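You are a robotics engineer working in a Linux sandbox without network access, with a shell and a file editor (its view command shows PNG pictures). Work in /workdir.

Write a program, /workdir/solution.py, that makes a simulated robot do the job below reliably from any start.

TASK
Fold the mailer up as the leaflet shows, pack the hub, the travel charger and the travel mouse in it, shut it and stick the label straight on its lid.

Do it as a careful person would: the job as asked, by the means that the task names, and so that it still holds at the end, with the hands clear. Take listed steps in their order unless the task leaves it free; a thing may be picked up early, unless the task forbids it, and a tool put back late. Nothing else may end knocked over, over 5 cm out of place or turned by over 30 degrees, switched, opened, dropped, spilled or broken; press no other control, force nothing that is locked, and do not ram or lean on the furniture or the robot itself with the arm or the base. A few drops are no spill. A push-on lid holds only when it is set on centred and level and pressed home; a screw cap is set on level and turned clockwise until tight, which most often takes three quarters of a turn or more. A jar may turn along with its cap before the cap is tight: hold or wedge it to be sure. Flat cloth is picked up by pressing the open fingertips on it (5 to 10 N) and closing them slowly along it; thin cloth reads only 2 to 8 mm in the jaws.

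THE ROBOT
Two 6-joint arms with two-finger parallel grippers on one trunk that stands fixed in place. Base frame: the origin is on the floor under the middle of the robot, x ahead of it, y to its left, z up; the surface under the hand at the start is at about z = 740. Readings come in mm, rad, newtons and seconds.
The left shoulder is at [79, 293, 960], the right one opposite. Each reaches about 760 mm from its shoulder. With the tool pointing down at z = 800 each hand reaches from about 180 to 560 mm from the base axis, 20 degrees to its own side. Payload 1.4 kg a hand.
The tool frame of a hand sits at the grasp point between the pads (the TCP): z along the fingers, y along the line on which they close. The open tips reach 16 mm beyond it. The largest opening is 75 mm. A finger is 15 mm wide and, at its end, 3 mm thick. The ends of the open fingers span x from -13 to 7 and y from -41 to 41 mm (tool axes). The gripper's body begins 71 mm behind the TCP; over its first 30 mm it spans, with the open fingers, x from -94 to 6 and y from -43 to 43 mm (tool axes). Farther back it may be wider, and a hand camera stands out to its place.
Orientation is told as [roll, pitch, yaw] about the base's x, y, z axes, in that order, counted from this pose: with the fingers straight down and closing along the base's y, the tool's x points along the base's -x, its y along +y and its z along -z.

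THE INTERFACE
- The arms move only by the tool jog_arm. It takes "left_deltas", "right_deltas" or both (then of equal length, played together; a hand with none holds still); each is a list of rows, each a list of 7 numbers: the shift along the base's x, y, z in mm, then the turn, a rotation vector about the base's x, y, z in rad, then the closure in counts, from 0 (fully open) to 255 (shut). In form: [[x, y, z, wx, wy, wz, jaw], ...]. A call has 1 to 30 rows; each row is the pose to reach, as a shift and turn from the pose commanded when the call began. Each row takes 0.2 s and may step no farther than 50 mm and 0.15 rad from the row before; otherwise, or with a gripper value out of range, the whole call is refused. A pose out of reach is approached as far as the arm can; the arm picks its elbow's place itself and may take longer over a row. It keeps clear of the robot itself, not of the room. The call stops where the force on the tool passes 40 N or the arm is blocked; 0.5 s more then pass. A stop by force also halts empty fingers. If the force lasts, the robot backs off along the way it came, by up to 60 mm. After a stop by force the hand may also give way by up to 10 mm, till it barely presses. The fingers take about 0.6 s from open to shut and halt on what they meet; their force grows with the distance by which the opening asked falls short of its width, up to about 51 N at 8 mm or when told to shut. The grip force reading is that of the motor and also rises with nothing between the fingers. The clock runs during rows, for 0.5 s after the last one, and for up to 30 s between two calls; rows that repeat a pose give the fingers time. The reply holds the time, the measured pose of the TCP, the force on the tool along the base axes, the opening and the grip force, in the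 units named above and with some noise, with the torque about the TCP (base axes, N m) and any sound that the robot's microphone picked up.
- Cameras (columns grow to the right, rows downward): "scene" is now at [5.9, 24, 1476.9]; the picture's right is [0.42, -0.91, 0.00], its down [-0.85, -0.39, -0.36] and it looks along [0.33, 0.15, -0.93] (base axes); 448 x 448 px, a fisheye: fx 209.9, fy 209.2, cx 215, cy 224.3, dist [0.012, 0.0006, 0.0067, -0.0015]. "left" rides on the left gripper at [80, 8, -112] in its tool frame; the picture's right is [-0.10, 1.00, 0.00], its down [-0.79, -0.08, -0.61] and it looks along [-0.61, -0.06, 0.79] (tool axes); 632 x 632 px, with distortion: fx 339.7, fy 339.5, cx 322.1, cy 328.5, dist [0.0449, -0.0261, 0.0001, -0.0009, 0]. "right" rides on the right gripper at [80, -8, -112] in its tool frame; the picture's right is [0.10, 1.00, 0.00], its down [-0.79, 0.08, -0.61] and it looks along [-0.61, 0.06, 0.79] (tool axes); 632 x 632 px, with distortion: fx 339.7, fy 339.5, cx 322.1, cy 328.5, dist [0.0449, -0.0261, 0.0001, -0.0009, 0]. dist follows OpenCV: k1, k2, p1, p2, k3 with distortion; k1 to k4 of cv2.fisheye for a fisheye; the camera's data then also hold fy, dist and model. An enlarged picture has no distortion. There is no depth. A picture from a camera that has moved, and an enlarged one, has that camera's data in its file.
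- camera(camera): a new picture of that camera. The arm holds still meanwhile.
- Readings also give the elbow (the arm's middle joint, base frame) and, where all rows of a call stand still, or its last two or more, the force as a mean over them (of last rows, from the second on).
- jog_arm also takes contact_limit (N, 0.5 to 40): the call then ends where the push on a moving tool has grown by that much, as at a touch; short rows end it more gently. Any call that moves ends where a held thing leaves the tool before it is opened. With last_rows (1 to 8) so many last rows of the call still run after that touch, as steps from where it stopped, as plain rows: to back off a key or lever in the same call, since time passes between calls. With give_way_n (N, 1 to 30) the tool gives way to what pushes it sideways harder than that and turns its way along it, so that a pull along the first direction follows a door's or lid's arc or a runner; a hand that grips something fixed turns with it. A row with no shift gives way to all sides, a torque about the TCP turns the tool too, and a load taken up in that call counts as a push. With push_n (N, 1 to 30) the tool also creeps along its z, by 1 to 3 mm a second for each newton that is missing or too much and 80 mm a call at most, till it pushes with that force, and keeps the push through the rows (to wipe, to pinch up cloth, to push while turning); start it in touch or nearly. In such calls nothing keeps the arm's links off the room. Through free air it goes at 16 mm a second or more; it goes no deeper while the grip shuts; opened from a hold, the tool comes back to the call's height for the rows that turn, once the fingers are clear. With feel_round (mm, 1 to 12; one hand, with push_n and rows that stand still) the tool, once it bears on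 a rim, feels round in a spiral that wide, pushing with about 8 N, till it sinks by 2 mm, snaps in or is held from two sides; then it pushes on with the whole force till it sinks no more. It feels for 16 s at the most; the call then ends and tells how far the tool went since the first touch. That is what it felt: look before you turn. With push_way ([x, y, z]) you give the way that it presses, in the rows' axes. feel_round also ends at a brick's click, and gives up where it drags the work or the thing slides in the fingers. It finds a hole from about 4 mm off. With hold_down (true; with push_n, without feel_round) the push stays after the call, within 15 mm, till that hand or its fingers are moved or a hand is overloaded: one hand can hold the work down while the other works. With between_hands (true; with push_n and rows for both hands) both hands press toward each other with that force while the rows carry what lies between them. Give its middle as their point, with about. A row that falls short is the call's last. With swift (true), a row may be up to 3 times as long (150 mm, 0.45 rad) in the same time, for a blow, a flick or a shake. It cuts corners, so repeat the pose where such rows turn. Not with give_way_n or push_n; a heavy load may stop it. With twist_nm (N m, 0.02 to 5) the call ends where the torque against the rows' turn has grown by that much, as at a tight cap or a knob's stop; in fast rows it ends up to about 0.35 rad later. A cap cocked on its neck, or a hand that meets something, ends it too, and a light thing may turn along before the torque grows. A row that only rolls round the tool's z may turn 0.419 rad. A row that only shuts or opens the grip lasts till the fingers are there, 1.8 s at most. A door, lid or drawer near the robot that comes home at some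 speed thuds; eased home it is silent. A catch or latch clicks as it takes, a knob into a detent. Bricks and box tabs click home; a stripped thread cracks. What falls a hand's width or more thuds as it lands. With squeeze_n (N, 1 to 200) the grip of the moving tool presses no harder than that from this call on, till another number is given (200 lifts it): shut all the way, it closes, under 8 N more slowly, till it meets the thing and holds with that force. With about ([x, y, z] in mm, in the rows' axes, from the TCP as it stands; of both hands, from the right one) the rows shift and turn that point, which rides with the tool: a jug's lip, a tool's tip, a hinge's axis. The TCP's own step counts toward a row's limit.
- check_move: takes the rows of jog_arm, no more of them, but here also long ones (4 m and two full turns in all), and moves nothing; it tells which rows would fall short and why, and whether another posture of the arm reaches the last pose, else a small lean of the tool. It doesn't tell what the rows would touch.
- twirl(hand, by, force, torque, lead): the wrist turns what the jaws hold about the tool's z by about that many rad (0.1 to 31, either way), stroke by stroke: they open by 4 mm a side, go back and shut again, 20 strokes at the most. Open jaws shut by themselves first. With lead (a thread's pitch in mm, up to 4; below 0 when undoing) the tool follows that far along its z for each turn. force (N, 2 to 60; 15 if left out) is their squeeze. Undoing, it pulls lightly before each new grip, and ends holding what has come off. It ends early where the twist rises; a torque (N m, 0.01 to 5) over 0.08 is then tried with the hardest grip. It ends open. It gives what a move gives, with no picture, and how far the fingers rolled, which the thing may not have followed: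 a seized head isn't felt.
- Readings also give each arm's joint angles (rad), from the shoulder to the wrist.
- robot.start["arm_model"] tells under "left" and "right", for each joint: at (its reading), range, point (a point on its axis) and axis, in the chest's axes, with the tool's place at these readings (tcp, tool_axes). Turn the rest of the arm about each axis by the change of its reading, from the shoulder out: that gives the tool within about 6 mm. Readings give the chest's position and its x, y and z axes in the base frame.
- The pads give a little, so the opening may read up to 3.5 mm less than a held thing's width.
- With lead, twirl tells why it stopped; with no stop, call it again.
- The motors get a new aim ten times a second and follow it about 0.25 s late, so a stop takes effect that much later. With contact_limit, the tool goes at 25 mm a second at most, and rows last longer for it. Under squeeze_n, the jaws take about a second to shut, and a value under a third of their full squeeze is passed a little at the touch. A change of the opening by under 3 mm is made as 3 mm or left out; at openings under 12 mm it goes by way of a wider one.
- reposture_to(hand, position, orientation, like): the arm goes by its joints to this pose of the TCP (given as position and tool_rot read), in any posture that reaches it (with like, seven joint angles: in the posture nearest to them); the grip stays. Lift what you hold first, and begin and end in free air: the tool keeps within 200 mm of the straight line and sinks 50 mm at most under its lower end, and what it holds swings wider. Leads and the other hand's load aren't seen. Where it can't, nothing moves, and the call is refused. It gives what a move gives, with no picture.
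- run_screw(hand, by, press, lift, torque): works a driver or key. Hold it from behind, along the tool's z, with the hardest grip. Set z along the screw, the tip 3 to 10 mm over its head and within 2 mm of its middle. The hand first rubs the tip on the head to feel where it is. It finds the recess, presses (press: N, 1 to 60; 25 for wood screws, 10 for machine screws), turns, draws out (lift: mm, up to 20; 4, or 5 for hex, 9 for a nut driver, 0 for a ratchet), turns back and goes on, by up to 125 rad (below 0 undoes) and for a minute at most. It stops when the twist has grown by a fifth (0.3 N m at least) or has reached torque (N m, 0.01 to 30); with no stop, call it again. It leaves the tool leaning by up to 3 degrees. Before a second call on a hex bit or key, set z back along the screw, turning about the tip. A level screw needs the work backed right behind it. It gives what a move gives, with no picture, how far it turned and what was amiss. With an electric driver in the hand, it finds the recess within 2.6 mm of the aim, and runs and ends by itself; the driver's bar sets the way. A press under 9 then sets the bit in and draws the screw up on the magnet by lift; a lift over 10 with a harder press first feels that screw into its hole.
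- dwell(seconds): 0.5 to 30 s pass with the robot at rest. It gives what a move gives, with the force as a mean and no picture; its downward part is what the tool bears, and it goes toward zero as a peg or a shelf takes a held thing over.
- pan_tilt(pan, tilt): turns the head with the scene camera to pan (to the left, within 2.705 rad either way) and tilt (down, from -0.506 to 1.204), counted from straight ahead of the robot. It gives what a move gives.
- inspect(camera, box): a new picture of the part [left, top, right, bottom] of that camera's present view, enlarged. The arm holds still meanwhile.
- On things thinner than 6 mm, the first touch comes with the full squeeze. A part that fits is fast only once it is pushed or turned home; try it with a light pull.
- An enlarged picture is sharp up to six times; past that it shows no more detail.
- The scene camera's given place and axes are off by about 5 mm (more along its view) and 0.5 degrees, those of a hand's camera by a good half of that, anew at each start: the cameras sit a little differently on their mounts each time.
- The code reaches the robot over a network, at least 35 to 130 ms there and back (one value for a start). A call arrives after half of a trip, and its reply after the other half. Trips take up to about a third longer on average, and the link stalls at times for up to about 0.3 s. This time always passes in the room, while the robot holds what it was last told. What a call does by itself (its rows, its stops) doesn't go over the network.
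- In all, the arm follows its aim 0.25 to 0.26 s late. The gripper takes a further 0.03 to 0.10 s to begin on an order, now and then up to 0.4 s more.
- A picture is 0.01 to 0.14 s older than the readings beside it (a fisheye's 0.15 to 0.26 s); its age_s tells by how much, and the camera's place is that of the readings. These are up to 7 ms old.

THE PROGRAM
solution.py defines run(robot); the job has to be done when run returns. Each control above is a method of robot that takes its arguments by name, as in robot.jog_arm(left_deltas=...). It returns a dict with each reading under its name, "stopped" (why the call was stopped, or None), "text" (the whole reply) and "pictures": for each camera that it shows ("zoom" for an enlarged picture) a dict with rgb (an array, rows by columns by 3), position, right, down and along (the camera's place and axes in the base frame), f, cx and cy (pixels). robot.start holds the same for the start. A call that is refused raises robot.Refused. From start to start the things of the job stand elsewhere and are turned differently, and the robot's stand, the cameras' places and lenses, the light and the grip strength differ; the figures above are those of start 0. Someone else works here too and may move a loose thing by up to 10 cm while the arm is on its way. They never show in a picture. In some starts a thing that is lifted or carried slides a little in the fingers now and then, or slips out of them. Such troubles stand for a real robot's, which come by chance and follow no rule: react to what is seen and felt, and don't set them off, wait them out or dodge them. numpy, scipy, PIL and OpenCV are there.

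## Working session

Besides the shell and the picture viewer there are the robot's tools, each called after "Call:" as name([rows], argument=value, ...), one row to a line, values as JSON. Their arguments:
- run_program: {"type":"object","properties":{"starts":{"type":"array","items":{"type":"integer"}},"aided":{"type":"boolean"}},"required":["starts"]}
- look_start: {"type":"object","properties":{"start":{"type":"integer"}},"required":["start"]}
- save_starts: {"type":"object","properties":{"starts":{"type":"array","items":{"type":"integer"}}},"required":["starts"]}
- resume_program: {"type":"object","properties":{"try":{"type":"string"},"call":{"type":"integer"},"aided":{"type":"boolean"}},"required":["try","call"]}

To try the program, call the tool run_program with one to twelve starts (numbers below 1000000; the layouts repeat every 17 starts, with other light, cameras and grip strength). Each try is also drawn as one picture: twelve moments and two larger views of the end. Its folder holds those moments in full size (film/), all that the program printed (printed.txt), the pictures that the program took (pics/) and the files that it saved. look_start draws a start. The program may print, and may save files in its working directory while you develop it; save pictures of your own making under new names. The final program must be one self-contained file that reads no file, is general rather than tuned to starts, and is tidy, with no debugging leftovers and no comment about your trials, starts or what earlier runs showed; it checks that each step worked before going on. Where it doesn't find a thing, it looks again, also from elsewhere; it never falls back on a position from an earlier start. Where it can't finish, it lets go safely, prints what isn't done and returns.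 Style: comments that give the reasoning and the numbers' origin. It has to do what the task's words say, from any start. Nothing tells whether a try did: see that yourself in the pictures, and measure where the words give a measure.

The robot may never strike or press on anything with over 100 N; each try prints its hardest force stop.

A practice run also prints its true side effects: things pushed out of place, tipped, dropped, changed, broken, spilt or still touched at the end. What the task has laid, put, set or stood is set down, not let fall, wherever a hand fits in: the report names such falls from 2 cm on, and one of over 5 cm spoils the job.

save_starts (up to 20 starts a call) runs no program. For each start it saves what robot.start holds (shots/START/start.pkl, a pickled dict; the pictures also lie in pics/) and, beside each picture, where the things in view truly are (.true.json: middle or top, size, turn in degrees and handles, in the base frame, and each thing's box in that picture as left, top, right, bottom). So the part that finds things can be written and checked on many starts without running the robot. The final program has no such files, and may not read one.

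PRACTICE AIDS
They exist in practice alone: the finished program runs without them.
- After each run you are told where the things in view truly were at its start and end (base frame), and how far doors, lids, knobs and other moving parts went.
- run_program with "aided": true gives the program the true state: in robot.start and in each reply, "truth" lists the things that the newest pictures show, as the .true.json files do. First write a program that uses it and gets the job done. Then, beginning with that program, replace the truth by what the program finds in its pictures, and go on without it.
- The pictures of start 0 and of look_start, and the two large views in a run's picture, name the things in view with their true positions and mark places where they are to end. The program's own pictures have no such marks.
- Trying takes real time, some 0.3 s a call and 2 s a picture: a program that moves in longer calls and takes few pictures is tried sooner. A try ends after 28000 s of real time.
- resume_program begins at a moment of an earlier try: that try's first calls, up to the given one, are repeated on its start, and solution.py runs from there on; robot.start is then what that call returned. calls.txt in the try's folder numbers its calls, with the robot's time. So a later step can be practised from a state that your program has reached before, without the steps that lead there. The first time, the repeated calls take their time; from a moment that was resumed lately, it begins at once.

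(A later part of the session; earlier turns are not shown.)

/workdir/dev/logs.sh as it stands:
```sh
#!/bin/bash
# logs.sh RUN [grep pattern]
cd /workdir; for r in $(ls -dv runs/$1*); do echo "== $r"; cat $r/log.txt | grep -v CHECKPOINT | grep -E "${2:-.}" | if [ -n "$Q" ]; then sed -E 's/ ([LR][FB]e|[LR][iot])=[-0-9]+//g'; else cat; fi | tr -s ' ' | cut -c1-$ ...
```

Call:
run_program(starts=[68,69,70,71,72,73,74,75,76,80], aided=true)

```text
start 68: the program ran to its end; ended at 1012 s after 580 calls; force stops 0; side effects: none; picture: runs/098_start68/film.png
truly, at the start (base frame, mm): mailer middle [472.0, 67.0, 741.0], turned 54.0 degrees; hub middle [414.0, 405.0, 748.0], turned -14.0 degrees; mailer inside top [469.0, 69.0, 743.0], turned 54.0 degrees; travel charger middle [306.0, -186.0, 751.0], turned -113.0 degrees; travel mouse middle [600.0, 321.0, 752.0], turned -124.0 degrees; label middle [531.0, -356.0, 815.0], turned -105.0 degrees; mailer lid middle [336.0, 166.0, 741.0], turned to -0.0 degrees (shut 90.0, open 0.0); mailer back wall middle [403.0, 117.0, 741.0], turned to -0.0 degrees (shut 90.0, open 0.0); mailer tuck flap middle [272.0, 212.0, 741.0], turned to -0.0 degrees (shut 90.0, open 0.0); mailer right lid wing middle [402.0, 257.0, 741.0], turned to 0.0 degrees (shut 90.0, open 0.0); mailer left lid wing middle [269.0, 75.0, 741.0], turned to 0.0 degrees (shut 90.0, open 0.0); mailer right back ear middle [478.0, 217.0, 741.0], turned to 0.0 degrees (shut 90.0, open 0.0); mailer left back ear middle [331.0, 15.0, 741.0], turned to 0.0 degrees (shut 90.0, open 0.0); mailer left inner wall middle [358.0, -91.0, 741.0], turned to 0.0 degrees (shut 90.0, open 0.0); mailer left wall top middle [376.0, -66.0, 741.0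], turned to 0.0 degrees (shut 90.0, open 0.0); mailer left outer wall middle [395.0, -40.0, 741.0], turned to -0.0 degrees (shut 90.0, open 0.0)
truly, at the end (base frame, mm): mailer middle [364.0, -9.0, 741.0], turned -89.0 degrees; label middle [369.0, -31.0, 801.0], turned -87.0 degrees; orange clip caddy middle [290.0, 400.0, 759.0], turned -84.0 degrees; mailer right wall top middle [366.0, -110.0, 799.0], turned to 80.2 degrees (shut 90.0, open 0.0); label feeder middle [567.0, -366.0, 777.0], turned -105.0 degrees; mailer right front ear middle [334.0, -110.0, 769.0], turned to 89.5 degrees (shut 90.0, open 0.0); mailer right outer wall middle [366.0, -113.0, 770.0], turned to 89.6 degrees (shut 90.0, open 0.0); mailer right lid wing middle [365.0, -101.0, 778.0], turned to 91.7 degrees (shut 90.0, open 0.0); mailer right inner wall middle [366.0, -106.0, 772.0], turned to 98.9 degrees (shut 90.0, open 0.0); mailer left wall top middle [363.0, 91.0, 799.0], turned to 81.1 degrees (shut 90.0, open 0.0); mailer left front ear middle [331.0, 90.0, 769.0], turned to 89.5 degrees (shut 90.0, open 0.0); mailer left outer wall middle [363.0, 94.0, 770.0], turned to 89.6 degrees (shut 90.0, open 0.0); mailer left inner wall middle [363.0, 87.0, 772.0], turned to 98.1 degrees (shut 90.0, open 0.0); mailer left lid wing middle [362.0, 82.0, 778.0], turned to 92.7 degrees (shut 90.0, open 0.0)
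truly, parts that move: mailer lid turns from 90 (shut) to 0 (open) degrees: -0 at the start, -23.8 to 88.3 on the way, 87.9 at the end; mailer back wall turns from 90 (shut) to 0 (open) degrees: -0 at the start, -1.3 to 91.4 on the way, 91.3 at the end; mailer tuck flap turns from 90 (shut) to 0 (open) degrees: -0 at the start, -0.6 to 112.2 on the way, 91.6 at the end; mailer right lid wing turns from 90 (shut) to 0 (open) degrees: 0 at the start, -1.4 to 155.1 on the way, 91.7 at the end; mailer left lid wing turns from 90 (shut) to 0 (open) degrees: 0 at the start, -4.1 to 156.2 on the way, 92.7 at the end; mailer right back ear turns from 90 (shut) to 0 (open) degrees: 0 at the start, -1 to 144.5 on the way, 89.5 at the end; mailer left back ear turns from 90 (shut) to 0 (open) degrees: 0 at the start, -5.1 to 145.3 on the way, 89.5 at the end; mailer left inner wall turns from 90 (shut) to 0 (open) degrees: 0 at the start, 0 to 108.3 on the way, 98.1 at the end

start 69: the program ran to its end; ended at 945 s after 542 calls; force stops 0; side effects: none; picture: runs/098_start69/film.png
truly, at the start (base frame, mm): mailer middle [419.0, 37.0, 741.0], turned -91.0 degrees; hub middle [558.0, 265.0, 748.0], turned -106.0 degrees; mailer inside top [423.0, 37.0, 743.0], turned -91.0 degrees; travel charger middle [346.0, -248.0, 751.0], turned -26.0 degrees; travel mouse middle [473.0, 427.0, 752.0], turned -119.0 degrees; label middle [657.0, -173.0, 815.0], turned -52.0 degrees; mailer right front ear middle [333.0, -86.0, 741.0], turned to -0.0 degrees (shut 90.0, open 0.0); orange clip caddy middle [340.0, 450.0, 759.0], turned -84.0 degrees; mailer right outer wall middle [417.0, -95.0, 741.0], turned to -0.0 degrees (shut 90.0, open 0.0); mailer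 right wall top middle [416.0, -127.0, 741.0], turned to 0.0 degrees (shut 90.0, open 0.0); mailer right inner wall middle [416.0, -158.0, 741.0], turned to 0.0 degrees (shut 90.0, open 0.0); mailer front wall middle [334.0, 39.0, 741.0], turned to 0.0 degrees (shut 90.0, open 0.0); mailer right back ear middle [500.0, -89.0, 741.0], turned to 0.0 degrees (shut 90.0, open 0.0); mailer back wall middle [504.0, 36.0, 741.0], turned to -0.0 degrees (shut 90.0, open 0.0); mailer left front ear middle [337.0, 163.0, 741.0], turned to -0.0 degrees (shut 90.0, open 0.0); mailer right lid wing middle [586.0, -78.0, 741.0], turned to 0.0 degrees (shut 90.0, open 0.0)
truly, at the end (base frame, mm): mailer middle [362.0, 8.0, 741.0], turned -89.0 degrees; label middle [365.0, -13.0, 801.0], turned -87.0 degrees; orange clip caddy middle [340.0, 450.0, 759.0], turned -84.0 degrees; mailer left wall top middle [360.0, 108.0, 799.0], turned to 80.2 degrees (shut 90.0, open 0.0); mailer left front ear middle [328.0, 107.0, 769.0], turned to 89.5 degrees (shut 90.0, open 0.0); mailer left outer wall middle [360.0, 111.0, 770.0], turned to 89.6 degrees (shut 90.0, open 0.0); mailer left lid wing middle [359.0, 99.0, 778.0], turned to 91.1 degrees (shut 90.0, open 0.0); mailer left inner wall middle [360.0, 104.0, 772.0], turned to 98.9 degrees (shut 90.0, open 0.0); mailer right wall top middle [364.0, -93.0, 799.0], turned to 82.1 degrees (shut 90.0, open 0.0); mailer left back ear middle [391.0, 108.0, 768.0], turned to 89.5 degrees (shut 90.0, open 0.0); mailer right front ear middle [332.0, -93.0, 769.0], turned to 89.5 degrees (shut 90.0, open 0.0); mailer right outer wall middle [364.0, -96.0, 770.0], turned to 89.6 degrees (shut 90.0, open 0.0); mailer right lid wing middle [363.0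, -84.0, 778.0], turned to 90.7 degrees (shut 90.0, open 0.0); mailer right inner wall middle [364.0, -89.0, 771.0], turned to 97.1 degrees (shut 90.0, open 0.0)
truly, parts that move: mailer right front ear turns from 90 (shut) to 0 (open) degrees: -0 at the start, -16.5 to 155.6 on the way, 89.5 at the end; mailer right outer wall turns from 90 (shut) to 0 (open) degrees: -0 at the start, -0 to 90.5 on the way, 89.6 at the end; mailer right wall top turns from 90 (shut) to 0 (open) degrees: 0 at the start, -0.2 to 99 on the way, 82.1 at the end; mailer right inner wall turns from 90 (shut) to 0 (open) degrees: 0 at the start, 0 to 104.8 on the way, 97.1 at the end; mailer front wall turns from 90 (shut) to 0 (open) degrees: 0 at the start, -0.1 to 150.6 on the way, 89.1 at the end; mailer right back ear turns from 90 (shut) to 0 (open) degrees: 0 at the start, -5.1 to 142.6 on the way, 89.5 at the end; mailer back wall turns from 90 (shut) to 0 (open) degrees: -0 at the start, -1.7 to 91.4 on the way, 91.3 at the end; mailer left front ear turns from 90 (shut) to 0 (open) degrees: -0 at the start, -36.2 to 145.2 on the way, 89.5 at the end

start 70: the program ran to its end; ended at 1053 s after 613 calls; force stops 0; side effects: none; picture: runs/098_start70/film.png
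truly, at the start (base frame, mm): mailer middle [435.0, 22.0, 741.0], turned 164.0 degrees; hub middle [351.0, 223.0, 748.0], turned -82.0 degrees; mailer inside top [434.0, 18.0, 743.0], turned 164.0 degrees; travel charger middle [322.0, -296.0, 751.0], turned -152.0 degrees; travel mouse middle [535.0, 248.0, 752.0], turned -135.0 degrees; label middle [488.0, -443.0, 815.0], turned -71.0 degrees; mailer right outer wall middle [308.0, 57.0, 741.0], turned to -0.0 degrees (shut 90.0, open 0.0); mailer right wall top middle [277.0, 66.0, 741.0], turned to 0.0 degrees (shut 90.0, open 0.0); mailer right front ear middle [337.0, 136.0, 741.0], turned to -0.0 degrees (shut 90.0, open 0.0); mailer right inner wall middle [247.0, 74.0, 741.0], turned to 0.0 degrees (shut 90.0, open 0.0); mailer right back ear middle [292.0, -25.0, 741.0], turned to 0.0 degrees (shut 90.0, open 0.0); mailer front wall middle [458.0, 103.0, 741.0], turned to 0.0 degrees (shut 90.0, open 0.0); mailer right lid wing middle [280.0, -111.0, 741.0], turned to 0.0 degrees (shut 90.0, open 0.0); mailer back wall middle [412.0, -60.0, 741.0], turned to -0.0 degrees (shut 90.0, open 0.0); mailer lid middle [389.0, -141.0, 741.0], turned to -0.0 degrees (shut 90.0, open 0.0); mailer tuck flap middle [367.0, -217.0, 741.0], turned to -0.0 degrees (shut 90.0, open 0.0)
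truly, at the end (base frame, mm): mailer middle [382.0, 35.0, 741.0], turned -75.0 degrees; label middle [388.0, 14.0, 798.0], turned -75.0 degrees; orange clip caddy middle [290.0, 350.0, 759.0], turned -84.0 degrees; label feeder middle [513.0, -422.0, 777.0], turned -82.0 degrees; mailer left wall top middle [356.0, 132.0, 799.0], turned to 80.3 degrees (shut 90.0, open 0.0); mailer left outer wall middle [355.0, 135.0, 770.0], turned to 89.6 degrees (shut 90.0, open 0.0); mailer left front ear middle [325.0, 124.0, 769.0], turned to 89.5 degrees (shut 90.0, open 0.0); mailer left inner wall middle [357.0, 128.0, 772.0], turned to 98.8 degrees (shut 90.0, open 0.0); mailer left lid wing middle [359.0, 124.0, 775.0], turned to 91.1 degrees (shut 90.0, open 0.0); mailer left back ear middle [386.0, 140.0, 768.0], turned to 89.5 degrees (shut 90.0, open 0.0)
truly, parts that move: mailer right outer wall turns from 90 (shut) to 0 (open) degrees: -0 at the start, -0 to 90.5 on the way, 89.6 at the end; mailer right wall top turns from 90 (shut) to 0 (open) degrees: 0 at the start, -0.1 to 99.4 on the way, 80.7 at the end; mailer right front ear turns from 90 (shut) to 0 (open) degrees: -0 at the start, -27.8 to 156.4 on the way, 89.5 at the end; mailer right inner wall turns from 90 (shut) to 0 (open) degrees: 0 at the start, 0 to 101.9 on the way, 98.5 at the end; mailer right back ear turns from 90 (shut) to 0 (open) degrees: 0 at the start, -1 to 144.5 on the way, 89.5 at the end; mailer front wall turns from 90 (shut) to 0 (open) degrees: 0 at the start, -0.3 to 148.4 on the way, 89.2 at the end; mailer right lid wing turns from 90 (shut) to 0 (open) degrees: 0 at the start, -2.2 to 156.2 on the way, 92.3 at the end; mailer back wall turns from 90 (shut) to 0 (open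) degrees: -0 at the start, -1.1 to 91.3 on the way, 91.2 at the end

start 71: the program ran to its end; ended at 1040 s after 574 calls; force stops 0; side effects: none; picture: runs/098_start71/film.png
truly, at the start (base frame, mm): mailer middle [315.0, -21.0, 741.0], turned -85.0 degrees; hub middle [334.0, 278.0, 748.0], turned 172.0 degrees; mailer inside top [319.0, -21.0, 743.0], turned -85.0 degrees; travel charger middle [288.0, -392.0, 751.0], turned -67.0 degrees; travel mouse middle [526.0, 177.0, 752.0], turned -99.0 degrees; label middle [393.0, -411.0, 815.0], turned -112.0 degrees; mailer right inner wall middle [332.0, -215.0, 741.0], turned to 0.0 degrees (shut 90.0, open 0.0); mailer right wall top middle [329.0, -184.0, 741.0], turned to 0.0 degrees (shut 90.0, open 0.0); mailer left front ear middle [220.0, 96.0, 741.0], turned to -0.0 degrees (shut 90.0, open 0.0); mailer left outer wall middle [303.0, 110.0, 741.0], turned to -0.0 degrees (shut 90.0, open 0.0); mailer left wall top middle [300.0, 142.0, 741.0], turned to 0.0 degrees (shut 90.0, open 0.0); mailer right outer wall middle [327.0, -153.0, 741.0], turned to -0.0 degrees (shut 90.0, open 0.0); mailer left inner wall middle [297.0, 173.0, 741.0], turned to 0.0 degrees (shut 90.0, open 0.0); mailer right front ear middle [243.0, -153.0, 741.0], turned to -0.0 degrees (shut 90.0, open 0.0); mailer front wall middle [230.0, -29.0, 741.0], turned to 0.0 degrees (shut 90.0, open 0.0); mailer left back ear middle [387.0, 111.0, 741.0], turned to 0.0 degrees (shut 90.0, open 0.0)
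truly, at the end (base frame, mm): mailer middle [360.0, 27.0, 741.0], turned -79.0 degrees; label middle [365.0, 5.0, 801.0], turned -78.0 degrees; orange clip caddy middle [290.0, 350.0, 759.0], turned -84.0 degrees; label feeder middle [417.0, -427.0, 777.0], turned -106.0 degrees; mailer left wall top middle [341.0, 125.0, 799.0], turned to 80.1 degrees (shut 90.0, open 0.0); mailer left outer wall middle [340.0, 128.0, 770.0], turned to 89.6 degrees (shut 90.0, open 0.0); mailer left front ear middle [309.0, 119.0, 769.0], turned to 89.5 degrees (shut 90.0, open 0.0); mailer left inner wall middle [341.0, 121.0, 772.0], turned to 99.1 degrees (shut 90.0, open 0.0); mailer left lid wing middle [341.0, 116.0, 778.0], turned to 91.7 degrees (shut 90.0, open 0.0); mailer left back ear middle [371.0, 131.0, 768.0], turned to 89.5 degrees (shut 90.0, open 0.0); mailer right wall top middle [379.0, -72.0, 799.0], turned to 80.9 degrees (shut 90.0, open 0.0); mailer right front ear middle [347.0, -78.0, 769.0], turned to 89.5 degrees (shut 90.0, open 0.0)
truly, parts that move: mailer right inner wall turns from 90 (shut) to 0 (open) degrees: 0 at the start, 0 to 104.4 on the way, 98.3 at the end; mailer right wall top turns from 90 (shut) to 0 (open) degrees: 0 at the start, -0.2 to 99.5 on the way, 80.9 at the end; mailer left front ear turns from 90 (shut) to 0 (open) degrees: -0 at the start, -13.2 to 148.3 on the way, 89.5 at the end; mailer left outer wall turns from 90 (shut) to 0 (open) degrees: -0 at the start, -0 to 90.5 on the way, 89.6 at the end; mailer left wall top turns from 90 (shut) to 0 (open) degrees: 0 at the start, -0.2 to 99 on the way, 80.1 at the end; mailer right outer wall turns from 90 (shut) to 0 (open) degrees: -0 at the start, -0 to 90.4 on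 the way, 89.6 at the end; mailer left inner wall turns from 90 (shut) to 0 (open) degrees: 0 at the start, 0 to 111.4 on the way, 99.1 at the end; mailer right front ear turns from 90 (shut) to 0 (open) degrees: -0 at the start, -29 to 155.6 on the way, 89.5 at the end

start 72: the program ran to its end; ended at 591 s after 405 calls; force stops 0; side effects: kit box back is still touched; kit box lid is still touched; kit box left dust is still touched; kit box left back ear is still touched; picture: runs/098_start72/film.png
truly, at the start (base frame, mm): mailer middle [394.0, -4.0, 741.0], turned -104.0 degrees; hub middle [432.0, 314.0, 748.0], turned 102.0 degrees; mailer inside top [397.0, -5.0, 743.0], turned -104.0 degrees; travel charger middle [375.0, -386.0, 751.0], turned -171.0 degrees; travel mouse middle [529.0, 341.0, 752.0], turned -67.0 degrees; label middle [494.0, -256.0, 815.0], turned -119.0 degrees; mailer right front ear middle [282.0, -105.0, 741.0], turned to -0.0 degrees (shut 90.0, open 0.0); mailer left front ear middle [343.0, 137.0, 741.0], turned to -0.0 degrees (shut 90.0, open 0.0); mailer right outer wall middle [362.0, -132.0, 741.0], turned to -0.0 degrees (shut 90.0, open 0.0); mailer right wall top middle [354.0, -163.0, 741.0], turned to 0.0 degrees (shut 90.0, open 0.0); mailer right inner wall middle [346.0, -193.0, 741.0], turned to 0.0 degrees (shut 90.0, open 0.0); mailer front wall middle [311.0, 16.0, 741.0], turned to 0.0 degrees (shut 90.0, open 0.0); mailer left outer wall middle [426.0, 124.0, 741.0], turned to -0.0 degrees (shut 90.0, open 0.0); mailer left wall top middle [433.0, 155.0, 741.0], turned to 0.0 degrees (shut 90.0, open 0.0); mailer right back ear middle [444.0, -145.0, 741.0], turned to 0.0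 degrees (shut 90.0, open 0.0); mailer left inner wall middle [441.0, 185.0, 741.0], turned to 0.0 degrees (shut 90.0, open 0.0)
truly, at the end (base frame, mm): mailer middle [320.0, 73.0, 742.0], turned -89.0 degrees; mailer inside top [324.0, 73.0, 743.0], turned -89.0 degrees; travel mouse middle [529.0, 341.0, 752.0], turned -67.0 degrees; label middle [494.0, -256.0, 815.0], turned -119.0 degrees; mailer right wall top middle [322.0, -65.0, 789.0], turned to 53.4 degrees (shut 90.0, open 0.0); mailer right inner wall middle [322.0, -37.0, 799.0], turned to 62.2 degrees (shut 90.0, open 0.0); mailer left back ear middle [377.0, 199.0, 769.0], turned to -0.6 degrees (shut 90.0, open 0.0); mailer right outer wall middle [322.0, -48.0, 764.0], turned to 51.2 degrees (shut 90.0, open 0.0); mailer right front ear middle [288.0, -30.0, 770.0], turned to 84.1 degrees (shut 90.0, open 0.0); mailer left lid wing middle [377.0, 187.0, 854.0], turned to -1.2 degrees (shut 90.0, open 0.0); mailer right back ear middle [355.0, -29.0, 770.0], turned to 84.3 degrees (shut 90.0, open 0.0); mailer left outer wall middle [318.0, 205.0, 742.0], turned to 0.2 degrees (shut 90.0, open 0.0); mailer right lid wing middle [380.0, -39.0, 854.0], turned to -1.0 degrees (shut 90.0, open 0.0); mailer back wall middle [379.0, 74.0, 770.0], turned to 86.4 degrees (shut 90.0, open 0.0); mailer left wall top middle [318.0, 237.0, 742.0], turned to -0.1 degrees (shut 90.0, open 0.0); mailer lid middle [378.0, 74.0, 853.0], turned to 5.7 degrees (shut 90.0, open 0.0)
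truly, parts that move: mailer right front ear turns from 90 (shut) to 0 (open) degrees: -0 at the start, -8.7 to 144.2 on the way, 84.1 at the end; mailer left front ear turns from 90 (shut) to 0 (open) degrees: -0 at the start, -22.6 to -0 on the way, -8.7 at the end; mailer right outer wall turns from 90 (shut) to 0 (open) degrees: -0 at the start, -0 to 90.5 on the way, 51.2 at the end; mailer right wall top turns from 90 (shut) to 0 (open) degrees: 0 at the start, -0.2 to 98.9 on the way, 53.4 at the end; mailer right inner wall turns from 90 (shut) to 0 (open) degrees: 0 at the start, 0 to 111.7 on the way, 62.2 at the end; mailer front wall turns from 90 (shut) to 0 (open) degrees: 0 at the start, -1.3 to 146.2 on the way, 86.8 at the end; mailer left outer wall turns from 90 (shut) to 0 (open) degrees: -0 at the start, -0 to 2.2 on the way, 0.2 at the end; mailer left wall top turns from 90 (shut) to 0 (open) degrees: 0 at the start, -0.1 to 0 on the way, -0.1 at the end
Trying again, as a move ended early (out of reach).
Trying again, as a move ended early (out of reach).

start 73: the program ran to its end; ended at 1089 s after 610 calls; force stops 0; side effects: none; picture: runs/098_start73/film.png
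truly, at the start (base frame, mm): mailer middle [480.0, 81.0, 741.0], turned 146.0 degrees; hub middle [422.0, 401.0, 748.0], turned 172.0 degrees; mailer inside top [477.0, 77.0, 743.0], turned 146.0 degrees; travel charger middle [316.0, -321.0, 751.0], turned -165.0 degrees; travel mouse middle [503.0, 289.0, 752.0], turned 77.0 degrees; label middle [515.0, -237.0, 815.0], turned -97.0 degrees; mailer right wall top middle [343.0, 172.0, 741.0], turned to 0.0 degrees (shut 90.0, open 0.0); mailer right outer wall middle [370.0, 154.0, 741.0], turned to -0.0 degrees (shut 90.0, open 0.0); mailer tuck flap middle [342.0, -126.0, 741.0], turned to -0.0 degrees (shut 90.0, open 0.0); mailer right inner wall middle [317.0, 189.0, 741.0], turned to 0.0 degrees (shut 90.0, open 0.0); mailer right front ear middle [422.0, 220.0, 741.0], turned to -0.0 degrees (shut 90.0, open 0.0); mailer lid middle [386.0, -60.0, 741.0], turned to -0.0 degrees (shut 90.0, open 0.0); mailer right back ear middle [329.0, 80.0, 741.0], turned to 0.0 degrees (shut 90.0, open 0.0); mailer right lid wing middle [292.0, 2.0, 741.0], turned to 0.0 degrees (shut 90.0, open 0.0); mailer back wall middle [432.0, 10.0, 741.0], turned to -0.0 degrees (shut 90.0, open 0.0); mailer left lid wing middle [480.0, -123.0, 741.0], turned to 0.0 degrees (shut 90.0, open 0.0)
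truly, at the end (base frame, mm): mailer middle [358.0, -7.0, 741.0], turned -89.0 degrees; label middle [359.0, -29.0, 801.0], turned -87.0 degrees; orange clip caddy middle [290.0, 400.0, 759.0], turned -84.0 degrees; mailer right wall top middle [360.0, -107.0, 799.0], turned to 80.1 degrees (shut 90.0, open 0.0); mailer left wall top middle [356.0, 93.0, 799.0], turned to 82.2 degrees (shut 90.0, open 0.0); mailer right front ear middle [328.0, -108.0, 769.0], turned to 89.5 degrees (shut 90.0, open 0.0); mailer right outer wall middle [360.0, -110.0, 770.0], turned to 89.6 degrees (shut 90.0, open 0.0); mailer left front ear middle [324.0, 92.0, 769.0], turned to 89.5 degrees (shut 90.0, open 0.0); label feeder middle [542.0, -247.0, 777.0], turned -89.0 degrees; mailer right lid wing middle [359.0, -98.0, 778.0], turned to 91.6 degrees (shut 90.0, open 0.0); mailer left outer wall middle [356.0, 96.0, 770.0], turned to 89.6 degrees (shut 90.0, open 0.0); mailer right inner wall middle [360.0, -103.0, 772.0], turned to 99.1 degrees (shut 90.0, open 0.0); mailer left lid wing middle [355.0, 85.0, 778.0], turned to 90.7 degrees (shut 90.0, open 0.0); mailer left inner wall middle [356.0, 89.0, 771.0], turned to 97.0 degrees (shut 90.0, open 0.0); mailer left back ear middle [387.0, 94.0, 768.0], turned to 89.5 degrees (shut 90.0, open 0.0)
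truly, parts that move: mailer right wall top turns from 90 (shut) to 0 (open) degrees: 0 at the start, -0.2 to 99.1 on the way, 80.1 at the end; mailer right outer wall turns from 90 (shut) to 0 (open) degrees: -0 at the start, -0 to 90.5 on the way, 89.6 at the end; mailer tuck flap turns from 90 (shut) to 0 (open) degrees: -0 at the start, -0 to 112.8 on the way, 91.7 at the end; mailer right inner wall turns from 90 (shut) to 0 (open) degrees: 0 at the start, 0 to 107 on the way, 99.1 at the end; mailer right front ear turns from 90 (shut) to 0 (open) degrees: -0 at the start, -54.6 to 145.8 on the way, 89.5 at the end; mailer lid turns from 90 (shut) to 0 (open) degrees: -0 at the start, -24.2 to 88.2 on the way, 87.8 at the end; mailer right back ear turns from 90 (shut) to 0 (open) degrees: 0 at the start, -1 to 143.4 on the way, 89.5 at the end; mailer right lid wing turns from 90 (shut) to 0 (open) degrees: 0 at the start, -0.6 to 156.8 on the way, 91.6 at the end

start 74: the program ran to its end; ended at 996 s after 563 calls; force stops 0; side effects: none; picture: runs/098_start74/film.png
truly, at the start (base frame, mm): mailer middle [457.0, -67.0, 741.0], turned -159.0 degrees; hub middle [565.0, 141.0, 748.0], turned -79.0 degrees; mailer inside top [459.0, -71.0, 743.0], turned -159.0 degrees; travel charger middle [391.0, -544.0, 751.0], turned 140.0 degrees; travel mouse middle [327.0, 118.0, 752.0], turned -66.0 degrees; label middle [643.0, -379.0, 815.0], turned -118.0 degrees; mailer right lid wing middle [414.0, -266.0, 741.0], turned to 0.0 degrees (shut 90.0, open 0.0); mailer right front ear middle [310.0, -35.0, 741.0], turned to -0.0 degrees (shut 90.0, open 0.0); mailer right back ear middle [371.0, -190.0, 741.0], turned to 0.0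 degrees (shut 90.0, open 0.0); mailer front wall middle [426.0, 12.0, 741.0], turned to 0.0 degrees (shut 90.0, open 0.0); mailer right outer wall middle [334.0, -115.0, 741.0], turned to -0.0 degrees (shut 90.0, open 0.0); mailer lid middle [518.0, -224.0, 741.0], turned to -0.0 degrees (shut 90.0, open 0.0); mailer right wall top middle [304.0, -127.0, 741.0], turned to 0.0 degrees (shut 90.0, open 0.0); mailer right inner wall middle [275.0, -138.0, 741.0], turned to 0.0 degrees (shut 90.0, open 0.0); mailer tuck flap middle [548.0, -298.0, 741.0], turned to -0.0 degrees (shut 90.0, open 0.0); mailer back wall middle [488.0, -146.0, 741.0], turned to -0.0 degrees (shut 90.0, open 0.0)
truly, at the end (base frame, mm): mailer middle [356.0, -6.0, 741.0], turned -85.0 degrees; travel charger middle [343.0, -54.0, 754.0], turned 96.0 degrees; label middle [357.0, -27.0, 801.0], turned -82.0 degrees; orange clip caddy middle [340.0, 250.0, 759.0], turned -84.0 degrees; mailer right wall top middle [365.0, -106.0, 799.0], turned to 80.9 degrees (shut 90.0, open 0.0); mailer right front ear middle [333.0, -109.0, 769.0], turned to 89.5 degrees (shut 90.0, open 0.0); mailer left wall top middle [346.0, 93.0, 799.0], turned to 80.6 degrees (shut 90.0, open 0.0); mailer right outer wall middle [365.0, -109.0, 770.0], turned to 89.6 degrees (shut 90.0, open 0.0); mailer right lid wing middle [363.0, -98.0, 778.0], turned to 88.9 degrees (shut 90.0, open 0.0); mailer right inner wall middle [365.0, -102.0, 772.0], turned to 98.3 degrees (shut 90.0, open 0.0); mailer left front ear middle [314.0, 90.0, 769.0], turned to 89.5 degrees (shut 90.0, open 0.0); mailer left outer wall middle [346.0, 97.0, 770.0], turned to 89.6 degrees (shut 90.0, open 0.0); mailer left inner wall middle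 [347.0, 90.0, 772.0], turned to 98.6 degrees (shut 90.0, open 0.0); mailer left lid wing middle [346.0, 85.0, 778.0], turned to 90.8 degrees (shut 90.0, open 0.0); mailer left back ear middle [377.0, 96.0, 768.0], turned to 89.5 degrees (shut 90.0, open 0.0)
truly, parts that move: mailer right lid wing turns from 90 (shut) to 0 (open) degrees: 0 at the start, -3.6 to 148.9 on the way, 88.9 at the end; mailer right front ear turns from 90 (shut) to 0 (open) degrees: -0 at the start, -45.5 to 151.5 on the way, 89.5 at the end; mailer right back ear turns from 90 (shut) to 0 (open) degrees: 0 at the start, -1.3 to 141.8 on the way, 89.5 at the end; mailer front wall turns from 90 (shut) to 0 (open) degrees: 0 at the start, 0 to 153.1 on the way, 89.1 at the end; mailer right outer wall turns from 90 (shut) to 0 (open) degrees: -0 at the start, -0 to 90.4 on the way, 89.6 at the end; mailer lid turns from 90 (shut) to 0 (open) degrees: -0 at the start, -23.3 to 88.3 on the way, 87.8 at the end; mailer right wall top turns from 90 (shut) to 0 (open) degrees: 0 at the start, -0.1 to 98.5 on the way, 80.9 at the end; mailer right inner wall turns from 90 (shut) to 0 (open) degrees: 0 at the start, 0 to 106.3 on the way, 98.3 at the end

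start 75: the program ran to its end; ended at 959 s after 545 calls; force stops 0; side effects: none; picture: runs/098_start75/film.png
truly, at the start (base frame, mm): mailer middle [358.0, -92.0, 741.0], turned -104.0 degrees; hub middle [520.0, 311.0, 748.0], turned -163.0 degrees; mailer inside top [362.0, -93.0, 743.0], turned -104.0 degrees; travel charger middle [306.0, -412.0, 751.0], turned -144.0 degrees; travel mouse middle [523.0, 188.0, 752.0], turned -72.0 degrees; label middle [630.0, -369.0, 815.0], turned -87.0 degrees; mailer left front ear middle [307.0, 50.0, 741.0], turned to -0.0 degrees (shut 90.0, open 0.0); mailer left wall top middle [398.0, 67.0, 741.0], turned to 0.0 degrees (shut 90.0, open 0.0); mailer left inner wall middle [406.0, 98.0, 741.0], turned to 0.0 degrees (shut 90.0, open 0.0); mailer left outer wall middle [390.0, 36.0, 741.0], turned to -0.0 degrees (shut 90.0, open 0.0); mailer right wall top middle [318.0, -250.0, 741.0], turned to 0.0 degrees (shut 90.0, open 0.0); mailer right outer wall middle [326.0, -220.0, 741.0], turned to -0.0 degrees (shut 90.0, open 0.0); mailer right inner wall middle [311.0, -281.0, 741.0], turned to 0.0 degrees (shut 90.0, open 0.0); mailer right front ear middle [247.0, -192.0, 741.0], turned to -0.0 degrees (shut 90.0, open 0.0); mailer right back ear middle [409.0, -233.0, 741.0], turned to 0.0 degrees (shut 90.0, open 0.0); mailer left back ear middle [470.0, 9.0, 741.0], turned to 0.0 degrees (shut 90.0, open 0.0)
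truly, at the end (base frame, mm): mailer middle [361.0, -2.0, 741.0], turned -89.0 degrees; travel charger middle [344.0, -49.0, 754.0], turned -89.0 degrees; label middle [361.0, -24.0, 801.0], turned -87.0 degrees; orange clip caddy middle [340.0, 300.0, 759.0], turned -84.0 degrees; mailer left wall top middle [359.0, 98.0, 799.0], turned to 80.3 degrees (shut 90.0, open 0.0); mailer right wall top middle [363.0, -103.0, 799.0], turned to 82.0 degrees (shut 90.0, open 0.0); mailer right front ear middle [331.0, -103.0, 769.0], turned to 89.5 degrees (shut 90.0, open 0.0); mailer left front ear middle [327.0, 97.0, 769.0], turned to 89.5 degrees (shut 90.0, open 0.0); mailer left outer wall middle [359.0, 101.0, 770.0], turned to 89.6 degrees (shut 90.0, open 0.0); mailer right outer wall middle [363.0, -106.0, 770.0], turned to 89.6 degrees (shut 90.0, open 0.0); mailer left lid wing middle [358.0, 89.0, 778.0], turned to 90.4 degrees (shut 90.0, open 0.0); mailer left inner wall middle [359.0, 94.0, 772.0], turned to 98.9 degrees (shut 90.0, open 0.0); mailer right lid wing middle [362.0, -94.0, 778.0], turned to 91.4 degrees (shut 90.0, open 0.0); mailer right inner wall middle [363.0, -99.0, 771.0], turned to 97.2 degrees (shut 90.0, open 0.0); mailer left back ear middle [390.0, 98.0, 768.0], turned to 89.5 degrees (shut 90.0, open 0.0)
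truly, parts that move: mailer left front ear turns from 90 (shut) to 0 (open) degrees: -0 at the start, -36.3 to 148.4 on the way, 89.5 at the end; mailer left wall top turns from 90 (shut) to 0 (open) degrees: 0 at the start, -0.2 to 99.1 on the way, 80.3 at the end; mailer left inner wall turns from 90 (shut) to 0 (open) degrees: 0 at the start, 0 to 109.4 on the way, 98.9 at the end; mailer left outer wall turns from 90 (shut) to 0 (open) degrees: -0 at the start, -0 to 90.4 on the way, 89.6 at the end; mailer right wall top turns from 90 (shut) to 0 (open) degrees: 0 at the start, -0.2 to 99.2 on the way, 82 at the end; mailer right outer wall turns from 90 (shut) to 0 (open) degrees: -0 at the start, -0 to 90.5 on the way, 89.6 at the end; mailer right inner wall turns from 90 (shut) to 0 (open) degrees: 0 at the start, 0 to 106.4 on the way, 97.2 at the end; mailer right front ear turns from 90 (shut) to 0 (open) degrees: -0 at the start, -16.6 to 164 on the way, 89.5 at the end

start 76: the program ran to its end; ended at 1042 s after 601 calls; force stops 0; side effects: none; picture: runs/098_start76/film.png
truly, at the start (base frame, mm): mailer middle [412.0, -159.0, 741.0], turned 19.0 degrees; hub middle [399.0, 338.0, 748.0], turned -67.0 degrees; mailer inside top [410.0, -156.0, 743.0], turned 19.0 degrees; travel charger middle [299.0, -445.0, 751.0], turned -27.0 degrees; travel mouse middle [463.0, 470.0, 752.0], turned 97.0 degrees; label middle [388.0, -397.0, 815.0], turned -81.0 degrees; orange clip caddy middle [290.0, 350.0, 759.0], turned -84.0 degrees; mailer left outer wall middle [287.0, -203.0, 741.0], turned to -0.0 degrees (shut 90.0, open 0.0); mailer left front ear middle [321.0, -279.0, 741.0], turned to -0.0 degrees (shut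 90.0, open 0.0); mailer left wall top middle [257.0, -213.0, 741.0], turned to 0.0 degrees (shut 90.0, open 0.0); mailer left inner wall middle [227.0, -223.0, 741.0], turned to 0.0 degrees (shut 90.0, open 0.0); mailer left back ear middle [266.0, -121.0, 741.0], turned to 0.0 degrees (shut 90.0, open 0.0); mailer front wall middle [439.0, -239.0, 741.0], turned to 0.0 degrees (shut 90.0, open 0.0); label feeder middle [425.0, -391.0, 777.0], turned -81.0 degrees; mailer back wall middle [384.0, -79.0, 741.0], turned to -0.0 degrees (shut 90.0, open 0.0); mailer left lid wing middle [249.0, -36.0, 741.0], turned to 0.0 degrees (shut 90.0, open 0.0)
truly, at the end (base frame, mm): mailer middle [365.0, -7.0, 741.0], turned -73.0 degrees; label middle [372.0, -28.0, 801.0], turned -73.0 degrees; orange clip caddy middle [290.0, 350.0, 759.0], turned -84.0 degrees; label feeder middle [421.0, -385.0, 777.0], turned -87.0 degrees; mailer left wall top middle [335.0, 89.0, 799.0], turned to 81.8 degrees (shut 90.0, open 0.0); mailer right front ear middle [363.0, -112.0, 769.0], turned to 89.5 degrees (shut 90.0, open 0.0); mailer right wall top middle [394.0, -103.0, 799.0], turned to 80.4 degrees (shut 90.0, open 0.0); mailer left outer wall middle [334.0, 92.0, 770.0], turned to 89.6 degrees (shut 90.0, open 0.0); mailer left back ear middle [365.0, 98.0, 768.0], turned to 89.5 degrees (shut 90.0, open 0.0); mailer left inner wall middle [337.0, 85.0, 771.0], turned to 97.4 degrees (shut 90.0, open 0.0); mailer left front ear middle [305.0, 79.0, 769.0], turned to 89.5 degrees (shut 90.0, open 0.0); mailer left lid wing middle [337.0, 79.0, 778.0], turned to 94.6 degrees (shut 90.0, open 0.0); mailer right outer wall middle [395.0, -106.0, 770.0], turned to 89.6 degrees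 (shut 90.0, open 0.0); mailer right lid wing middle [390.0, -95.0, 778.0], turned to 90.2 degrees (shut 90.0, open 0.0); mailer right inner wall middle [393.0, -99.0, 772.0], turned to 98.8 degrees (shut 90.0, open 0.0)
truly, parts that move: mailer left outer wall turns from 90 (shut) to 0 (open) degrees: -0 at the start, -0 to 90.4 on the way, 89.6 at the end; mailer left front ear turns from 90 (shut) to 0 (open) degrees: -0 at the start, -16.4 to 161.3 on the way, 89.5 at the end; mailer left wall top turns from 90 (shut) to 0 (open) degrees: 0 at the start, -0.2 to 98.5 on the way, 81.8 at the end; mailer left inner wall turns from 90 (shut) to 0 (open) degrees: 0 at the start, 0 to 108.1 on the way, 97.4 at the end; mailer left back ear turns from 90 (shut) to 0 (open) degrees: 0 at the start, -5 to 142.8 on the way, 89.5 at the end; mailer front wall turns from 90 (shut) to 0 (open) degrees: 0 at the start, -0.3 to 150.5 on the way, 89.1 at the end; mailer back wall turns from 90 (shut) to 0 (open) degrees: -0 at the start, -0.5 to 91.4 on the way, 91.3 at the end; mailer left lid wing turns from 90 (shut) to 0 (open) degrees: 0 at the start, -2.8 to 159.8 on the way, 94.6 at the end
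Trying again, as a move ended early (stopped in row 2 (left hand): the arm was blocked (hand on something outside); the commanded pose is now the measured one).

start 80: the program ran to its end; ended at 1032 s after 568 calls; force stops 0; side effects: none; picture: runs/098_start80/film.png
truly, at the start (base frame, mm): mailer middle [415.0, -124.0, 741.0], turned -105.0 degrees; hub middle [381.0, 288.0, 748.0], turned -59.0 degrees; mailer inside top [419.0, -125.0, 743.0], turned -105.0 degrees; travel charger middle [250.0, -357.0, 751.0], turned 58.0 degrees; travel mouse middle [288.0, 62.0, 752.0], turned 178.0 degrees; label middle [432.0, -462.0, 815.0], turned -102.0 degrees; mailer left front ear middle [366.0, 18.0, 741.0], turned to -0.0 degrees (shut 90.0, open 0.0); mailer right front ear middle [303.0, -224.0, 741.0], turned to -0.0 degrees (shut 90.0, open 0.0); mailer front wall middle [333.0, -103.0, 741.0], turned to 0.0 degrees (shut 90.0, open 0.0); mailer right outer wall middle [382.0, -252.0, 741.0], turned to -0.0 degrees (shut 90.0, open 0.0); mailer right wall top middle [373.0, -283.0, 741.0], turned to 0.0 degrees (shut 90.0, open 0.0); mailer right inner wall middle [365.0, -313.0, 741.0], turned to 0.0 degrees (shut 90.0, open 0.0); mailer left outer wall middle [449.0, 3.0, 741.0], turned to -0.0 degrees (shut 90.0, open 0.0); mailer right back ear middle [464.0, -267.0, 741.0], turned to 0.0 degrees (shut 90.0, open 0.0); mailer left wall top middle [457.0, 34.0, 741.0], turned to 0.0 degrees (shut 90.0, open 0.0); mailer left inner wall middle [465.0, 64.0, 741.0], turned to 0.0 degrees (shut 90.0, open 0.0)
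truly, at the end (base frame, mm): mailer middle [358.0, -8.0, 741.0], turned -89.0 degrees; travel charger middle [340.0, -54.0, 754.0], turned 90.0 degrees; label middle [359.0, -29.0, 801.0], turned -88.0 degrees; orange clip caddy middle [240.0, 300.0, 759.0], turned -84.0 degrees; label feeder middle [455.0, -468.0, 777.0], turned -96.0 degrees; mailer right wall top middle [359.0, -108.0, 799.0], turned to 80.5 degrees (shut 90.0, open 0.0); mailer left wall top middle [357.0, 92.0, 799.0], turned to 80.5 degrees (shut 90.0, open 0.0); mailer right front ear middle [327.0, -108.0, 769.0], turned to 89.5 degrees (shut 90.0, open 0.0); mailer right outer wall middle [359.0, -111.0, 770.0], turned to 89.6 degrees (shut 90.0, open 0.0); mailer left front ear middle [325.0, 92.0, 769.0], turned to 89.5 degrees (shut 90.0, open 0.0); mailer right lid wing middle [358.0, -99.0, 778.0], turned to 91.5 degrees (shut 90.0, open 0.0); mailer right inner wall middle [359.0, -104.0, 772.0], turned to 98.7 degrees (shut 90.0, open 0.0); mailer left outer wall middle [357.0, 96.0, 770.0], turned to 89.6 degrees (shut 90.0, open 0.0); mailer left lid wing middle [356.0, 85.0, 778.0], turned to 88.8 degrees (shut 90.0, open 0.0); mailer left inner wall middle [357.0, 89.0, 772.0], turned to 98.7 degrees (shut 90.0, open 0.0); mailer left back ear middle [388.0, 93.0, 768.0], turned to 89.5 degrees (shut 90.0, open 0.0)
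truly, parts that move: mailer left front ear turns from 90 (shut) to 0 (open) degrees: -0 at the start, -10.9 to 147.8 on the way, 89.5 at the end; mailer right front ear turns from 90 (shut) to 0 (open) degrees: -0 at the start, -26 to 159.2 on the way, 89.5 at the end; mailer front wall turns from 90 (shut) to 0 (open) degrees: 0 at the start, -4.1 to 147.4 on the way, 89.1 at the end; mailer right outer wall turns from 90 (shut) to 0 (open) degrees: -0 at the start, -0 to 90.4 on the way, 89.6 at the end; mailer right wall top turns from 90 (shut) to 0 (open) degrees: 0 at the start, -0.1 to 98.9 on the way, 80.5 at the end; mailer right inner wall turns from 90 (shut) to 0 (open) degrees: 0 at the start, 0 to 108.3 on the way, 98.7 at the end; mailer left outer wall turns from 90 (shut) to 0 (open) degrees: -0 at the start, -0 to 90.4 on the way, 89.6 at the end; mailer right back ear turns from 90 (shut) to 0 (open) degrees: 0 at the start, -1 to 143.8 on the way, 89.5 at the end
```

```bash
cd /workdir && Q=1 W=200 dev/logs.sh 098 "trouble|EXC|\] label|note Grip|--- 12"
```

```text
== runs/098_start68
--- 12 the label [514] t=908.6
[517] label [ 0.3 -45.3 -0.6] 0.07 true [ 160.9 -348.9 74. ] -16.0
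[547] label 0.00 -2.00 0.99 true [ 12.7 -19.2 106. ] -7.0
[550] label 0.00 -0.50 0.99 true [ 12.6 -20.2 106. ] -6.0
[579] label [ 5.9 -21.3 2.2] 0.96 true [ 4.6 -22.1 60. ] 2.0
== runs/098_start69
--- 12 the label [475] t=840.4
[478] label [ 5.3 -44.2 -0.3] 0.09 true [ 291.8 -186.1 74. ] 37.0
[509] label 13.00 7.50 0.96 true [ 19.7 -16.3 97. ] 1.0
[513] label -2.00 -0.50 1.00 true [ 11.6 -21.2 107. ] -5.0
[541] label [ 2.8 -20.7 1.3] 0.92 true [ 2.6 -21. 60. ] 2.0
== runs/098_start70
--- 12 the label [528] t=932.5
[531] label [-12.8 -46.6 -0.4] 0.06 true [ 49.9 -448.5 74. ] 9.0
[577] label 7.00 -8.00 0.99 true [ 15.6 -26.9 101. ] -2.0
[580] label 0.00 -2.00 1.00 true [ 10.3 -23.5 105. ] 4.0
[583] label 0.00 0.00 0.99 true [ 10.5 -22.5 105. ] 5.0
[612] label [ 1.8 -21.6 -0.6] 0.83 true [ 0.4 -21.8 57. ] 0.0
== runs/098_start71
--- 12 the label [508] t=930.9
[511] label [-18.1 -43.8 0.3] 0.06 true [ -51. -435.3 74. ] -33.0
[541] label 15.00 9.50 0.91 true [ 20.7 -14.2 97. ] 3.0
[544] label -1.00 0.00 0.99 true [ 8.9 -22.1 105. ] -5.0
[573] label [ 2.8 -21.6 1.2] 0.98 true [ 0.7 -22.5 60. ] 1.0
== runs/098_start72
[351] trouble a move ended early (out of reach): box 319,74,742 h0 B=86 F~86 Lw=-2 Rw=-1 | l off [ 0.2 0.4 -0. ] F [0 1 7] g2.2 | r off [ 0.4 -0.3 0.1] F [-1 -1 1] g18.4
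[379] trouble a move ended early (out of reach): box 320,76,742 h1 B=86 F~87 Lw=-2 Rw=-1 | l off [-0.3 -0.5 -0.1] F [1 0 9] g2.5 | r off [ 0.3 -0.3 0.2] F [-1 -2 0] g60.1
EXC Stuck('a move ended early (out of reach)') [('sol', 5), ('har', 146), ('e_m', 113), ('i_j', 71), ('f_f', 324), ('f_f', 275), ('f_f', 40), ('c_a', 235), ('c_a', 230)]
== runs/098_start73
--- 12 the label [544] t=983.0
[547] label [-20.9 -43.5 0. ] 0.07 true [ 153. -231.7 74. ] -8.0
[576] label 11.50 9.50 0.88 true [ 17.8 -13.3 99. ] 3.0
[581] label -1.50 -0.50 1.00 true [ 10.6 -20.2 106. ] -5.0
[609] label [ 2.2 -21.6 1.9] 0.96 true [ 0.6 -22. 60. ] 2.0
== runs/098_start74
--- 12 the label [496] t=890.7
[499] label [-15.6 -45.1 2.1] 0.05 true [ 253.5 -395.6 74. ] -33.0
[529] label 2.50 -2.00 0.96 true [ 10.3 -20. 102. ] -6.0
[533] label 1.00 0.00 0.98 true [ 8.2 -20.8 104. ] -4.0
[562] label [ 0.9 -20.7 2.2] 0.91 true [ -0.8 -21. 60. ] 3.0
== runs/098_start75
--- 12 the label [477] t=853.2
[480] label [-10.3 -45.6 0. ] 0.07 true [ 262.6 -371.6 74. ] 2.0
[511] label 11.50 9.00 0.90 true [ 16.7 -15.3 99. ] 3.0
[516] label -1.00 0.00 0.96 true [ 8.6 -20.2 104. ] -5.0
[544] label [ 0.6 -21.3 1.6] 0.93 true [ -0.4 -22. 60. ] 2.0
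== runs/098_start76
--- 12 the label [475] t=873.3
[478] label [-24.4 -45.6 -0.3] 0.06 true [ 55.8 -385.6 74. ] 14.0
[503] trouble a move ended early (stopped in row 2 (left hand): the arm was blocked (hand on something outside); the commanded pose is now the measured one): box 366,-8,741 h-5 B~91 F~89 Lw=95 Rw=91 |
[512] label [ -5.6 -46. 0.3] 0.04 true [ 56.5 -381.5 74. ] 14.0
[569] label 10.00 -6.50 1.00 true [ 18.7 -27.7 99. ] 0.0
[572] label -0.50 -1.50 1.00 true [ 11.7 -23.4 107. ] 5.0
[600] label [ 2.2 -22.6 0. ] 0.93 true [ 0.6 -22.1 60. ] 0.0
== runs/098_start80
--- 12 the label [500] t=919.9
[503] label [ -0.6 -43.8 0.6] 0.07 true [ 65.1 -451.2 74. ] -13.0
[535] label 14.50 9.50 0.87 true [ 19.8 -11.3 97. ] 3.0
[539] label -2.00 1.00 0.96 true [ 9.7 -18.2 107. ] -5.0
[567] label [ 1.2 -20.7 0.6] 0.97 true [ 0.6 -21. 60. ] 1.0
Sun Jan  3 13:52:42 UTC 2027
```

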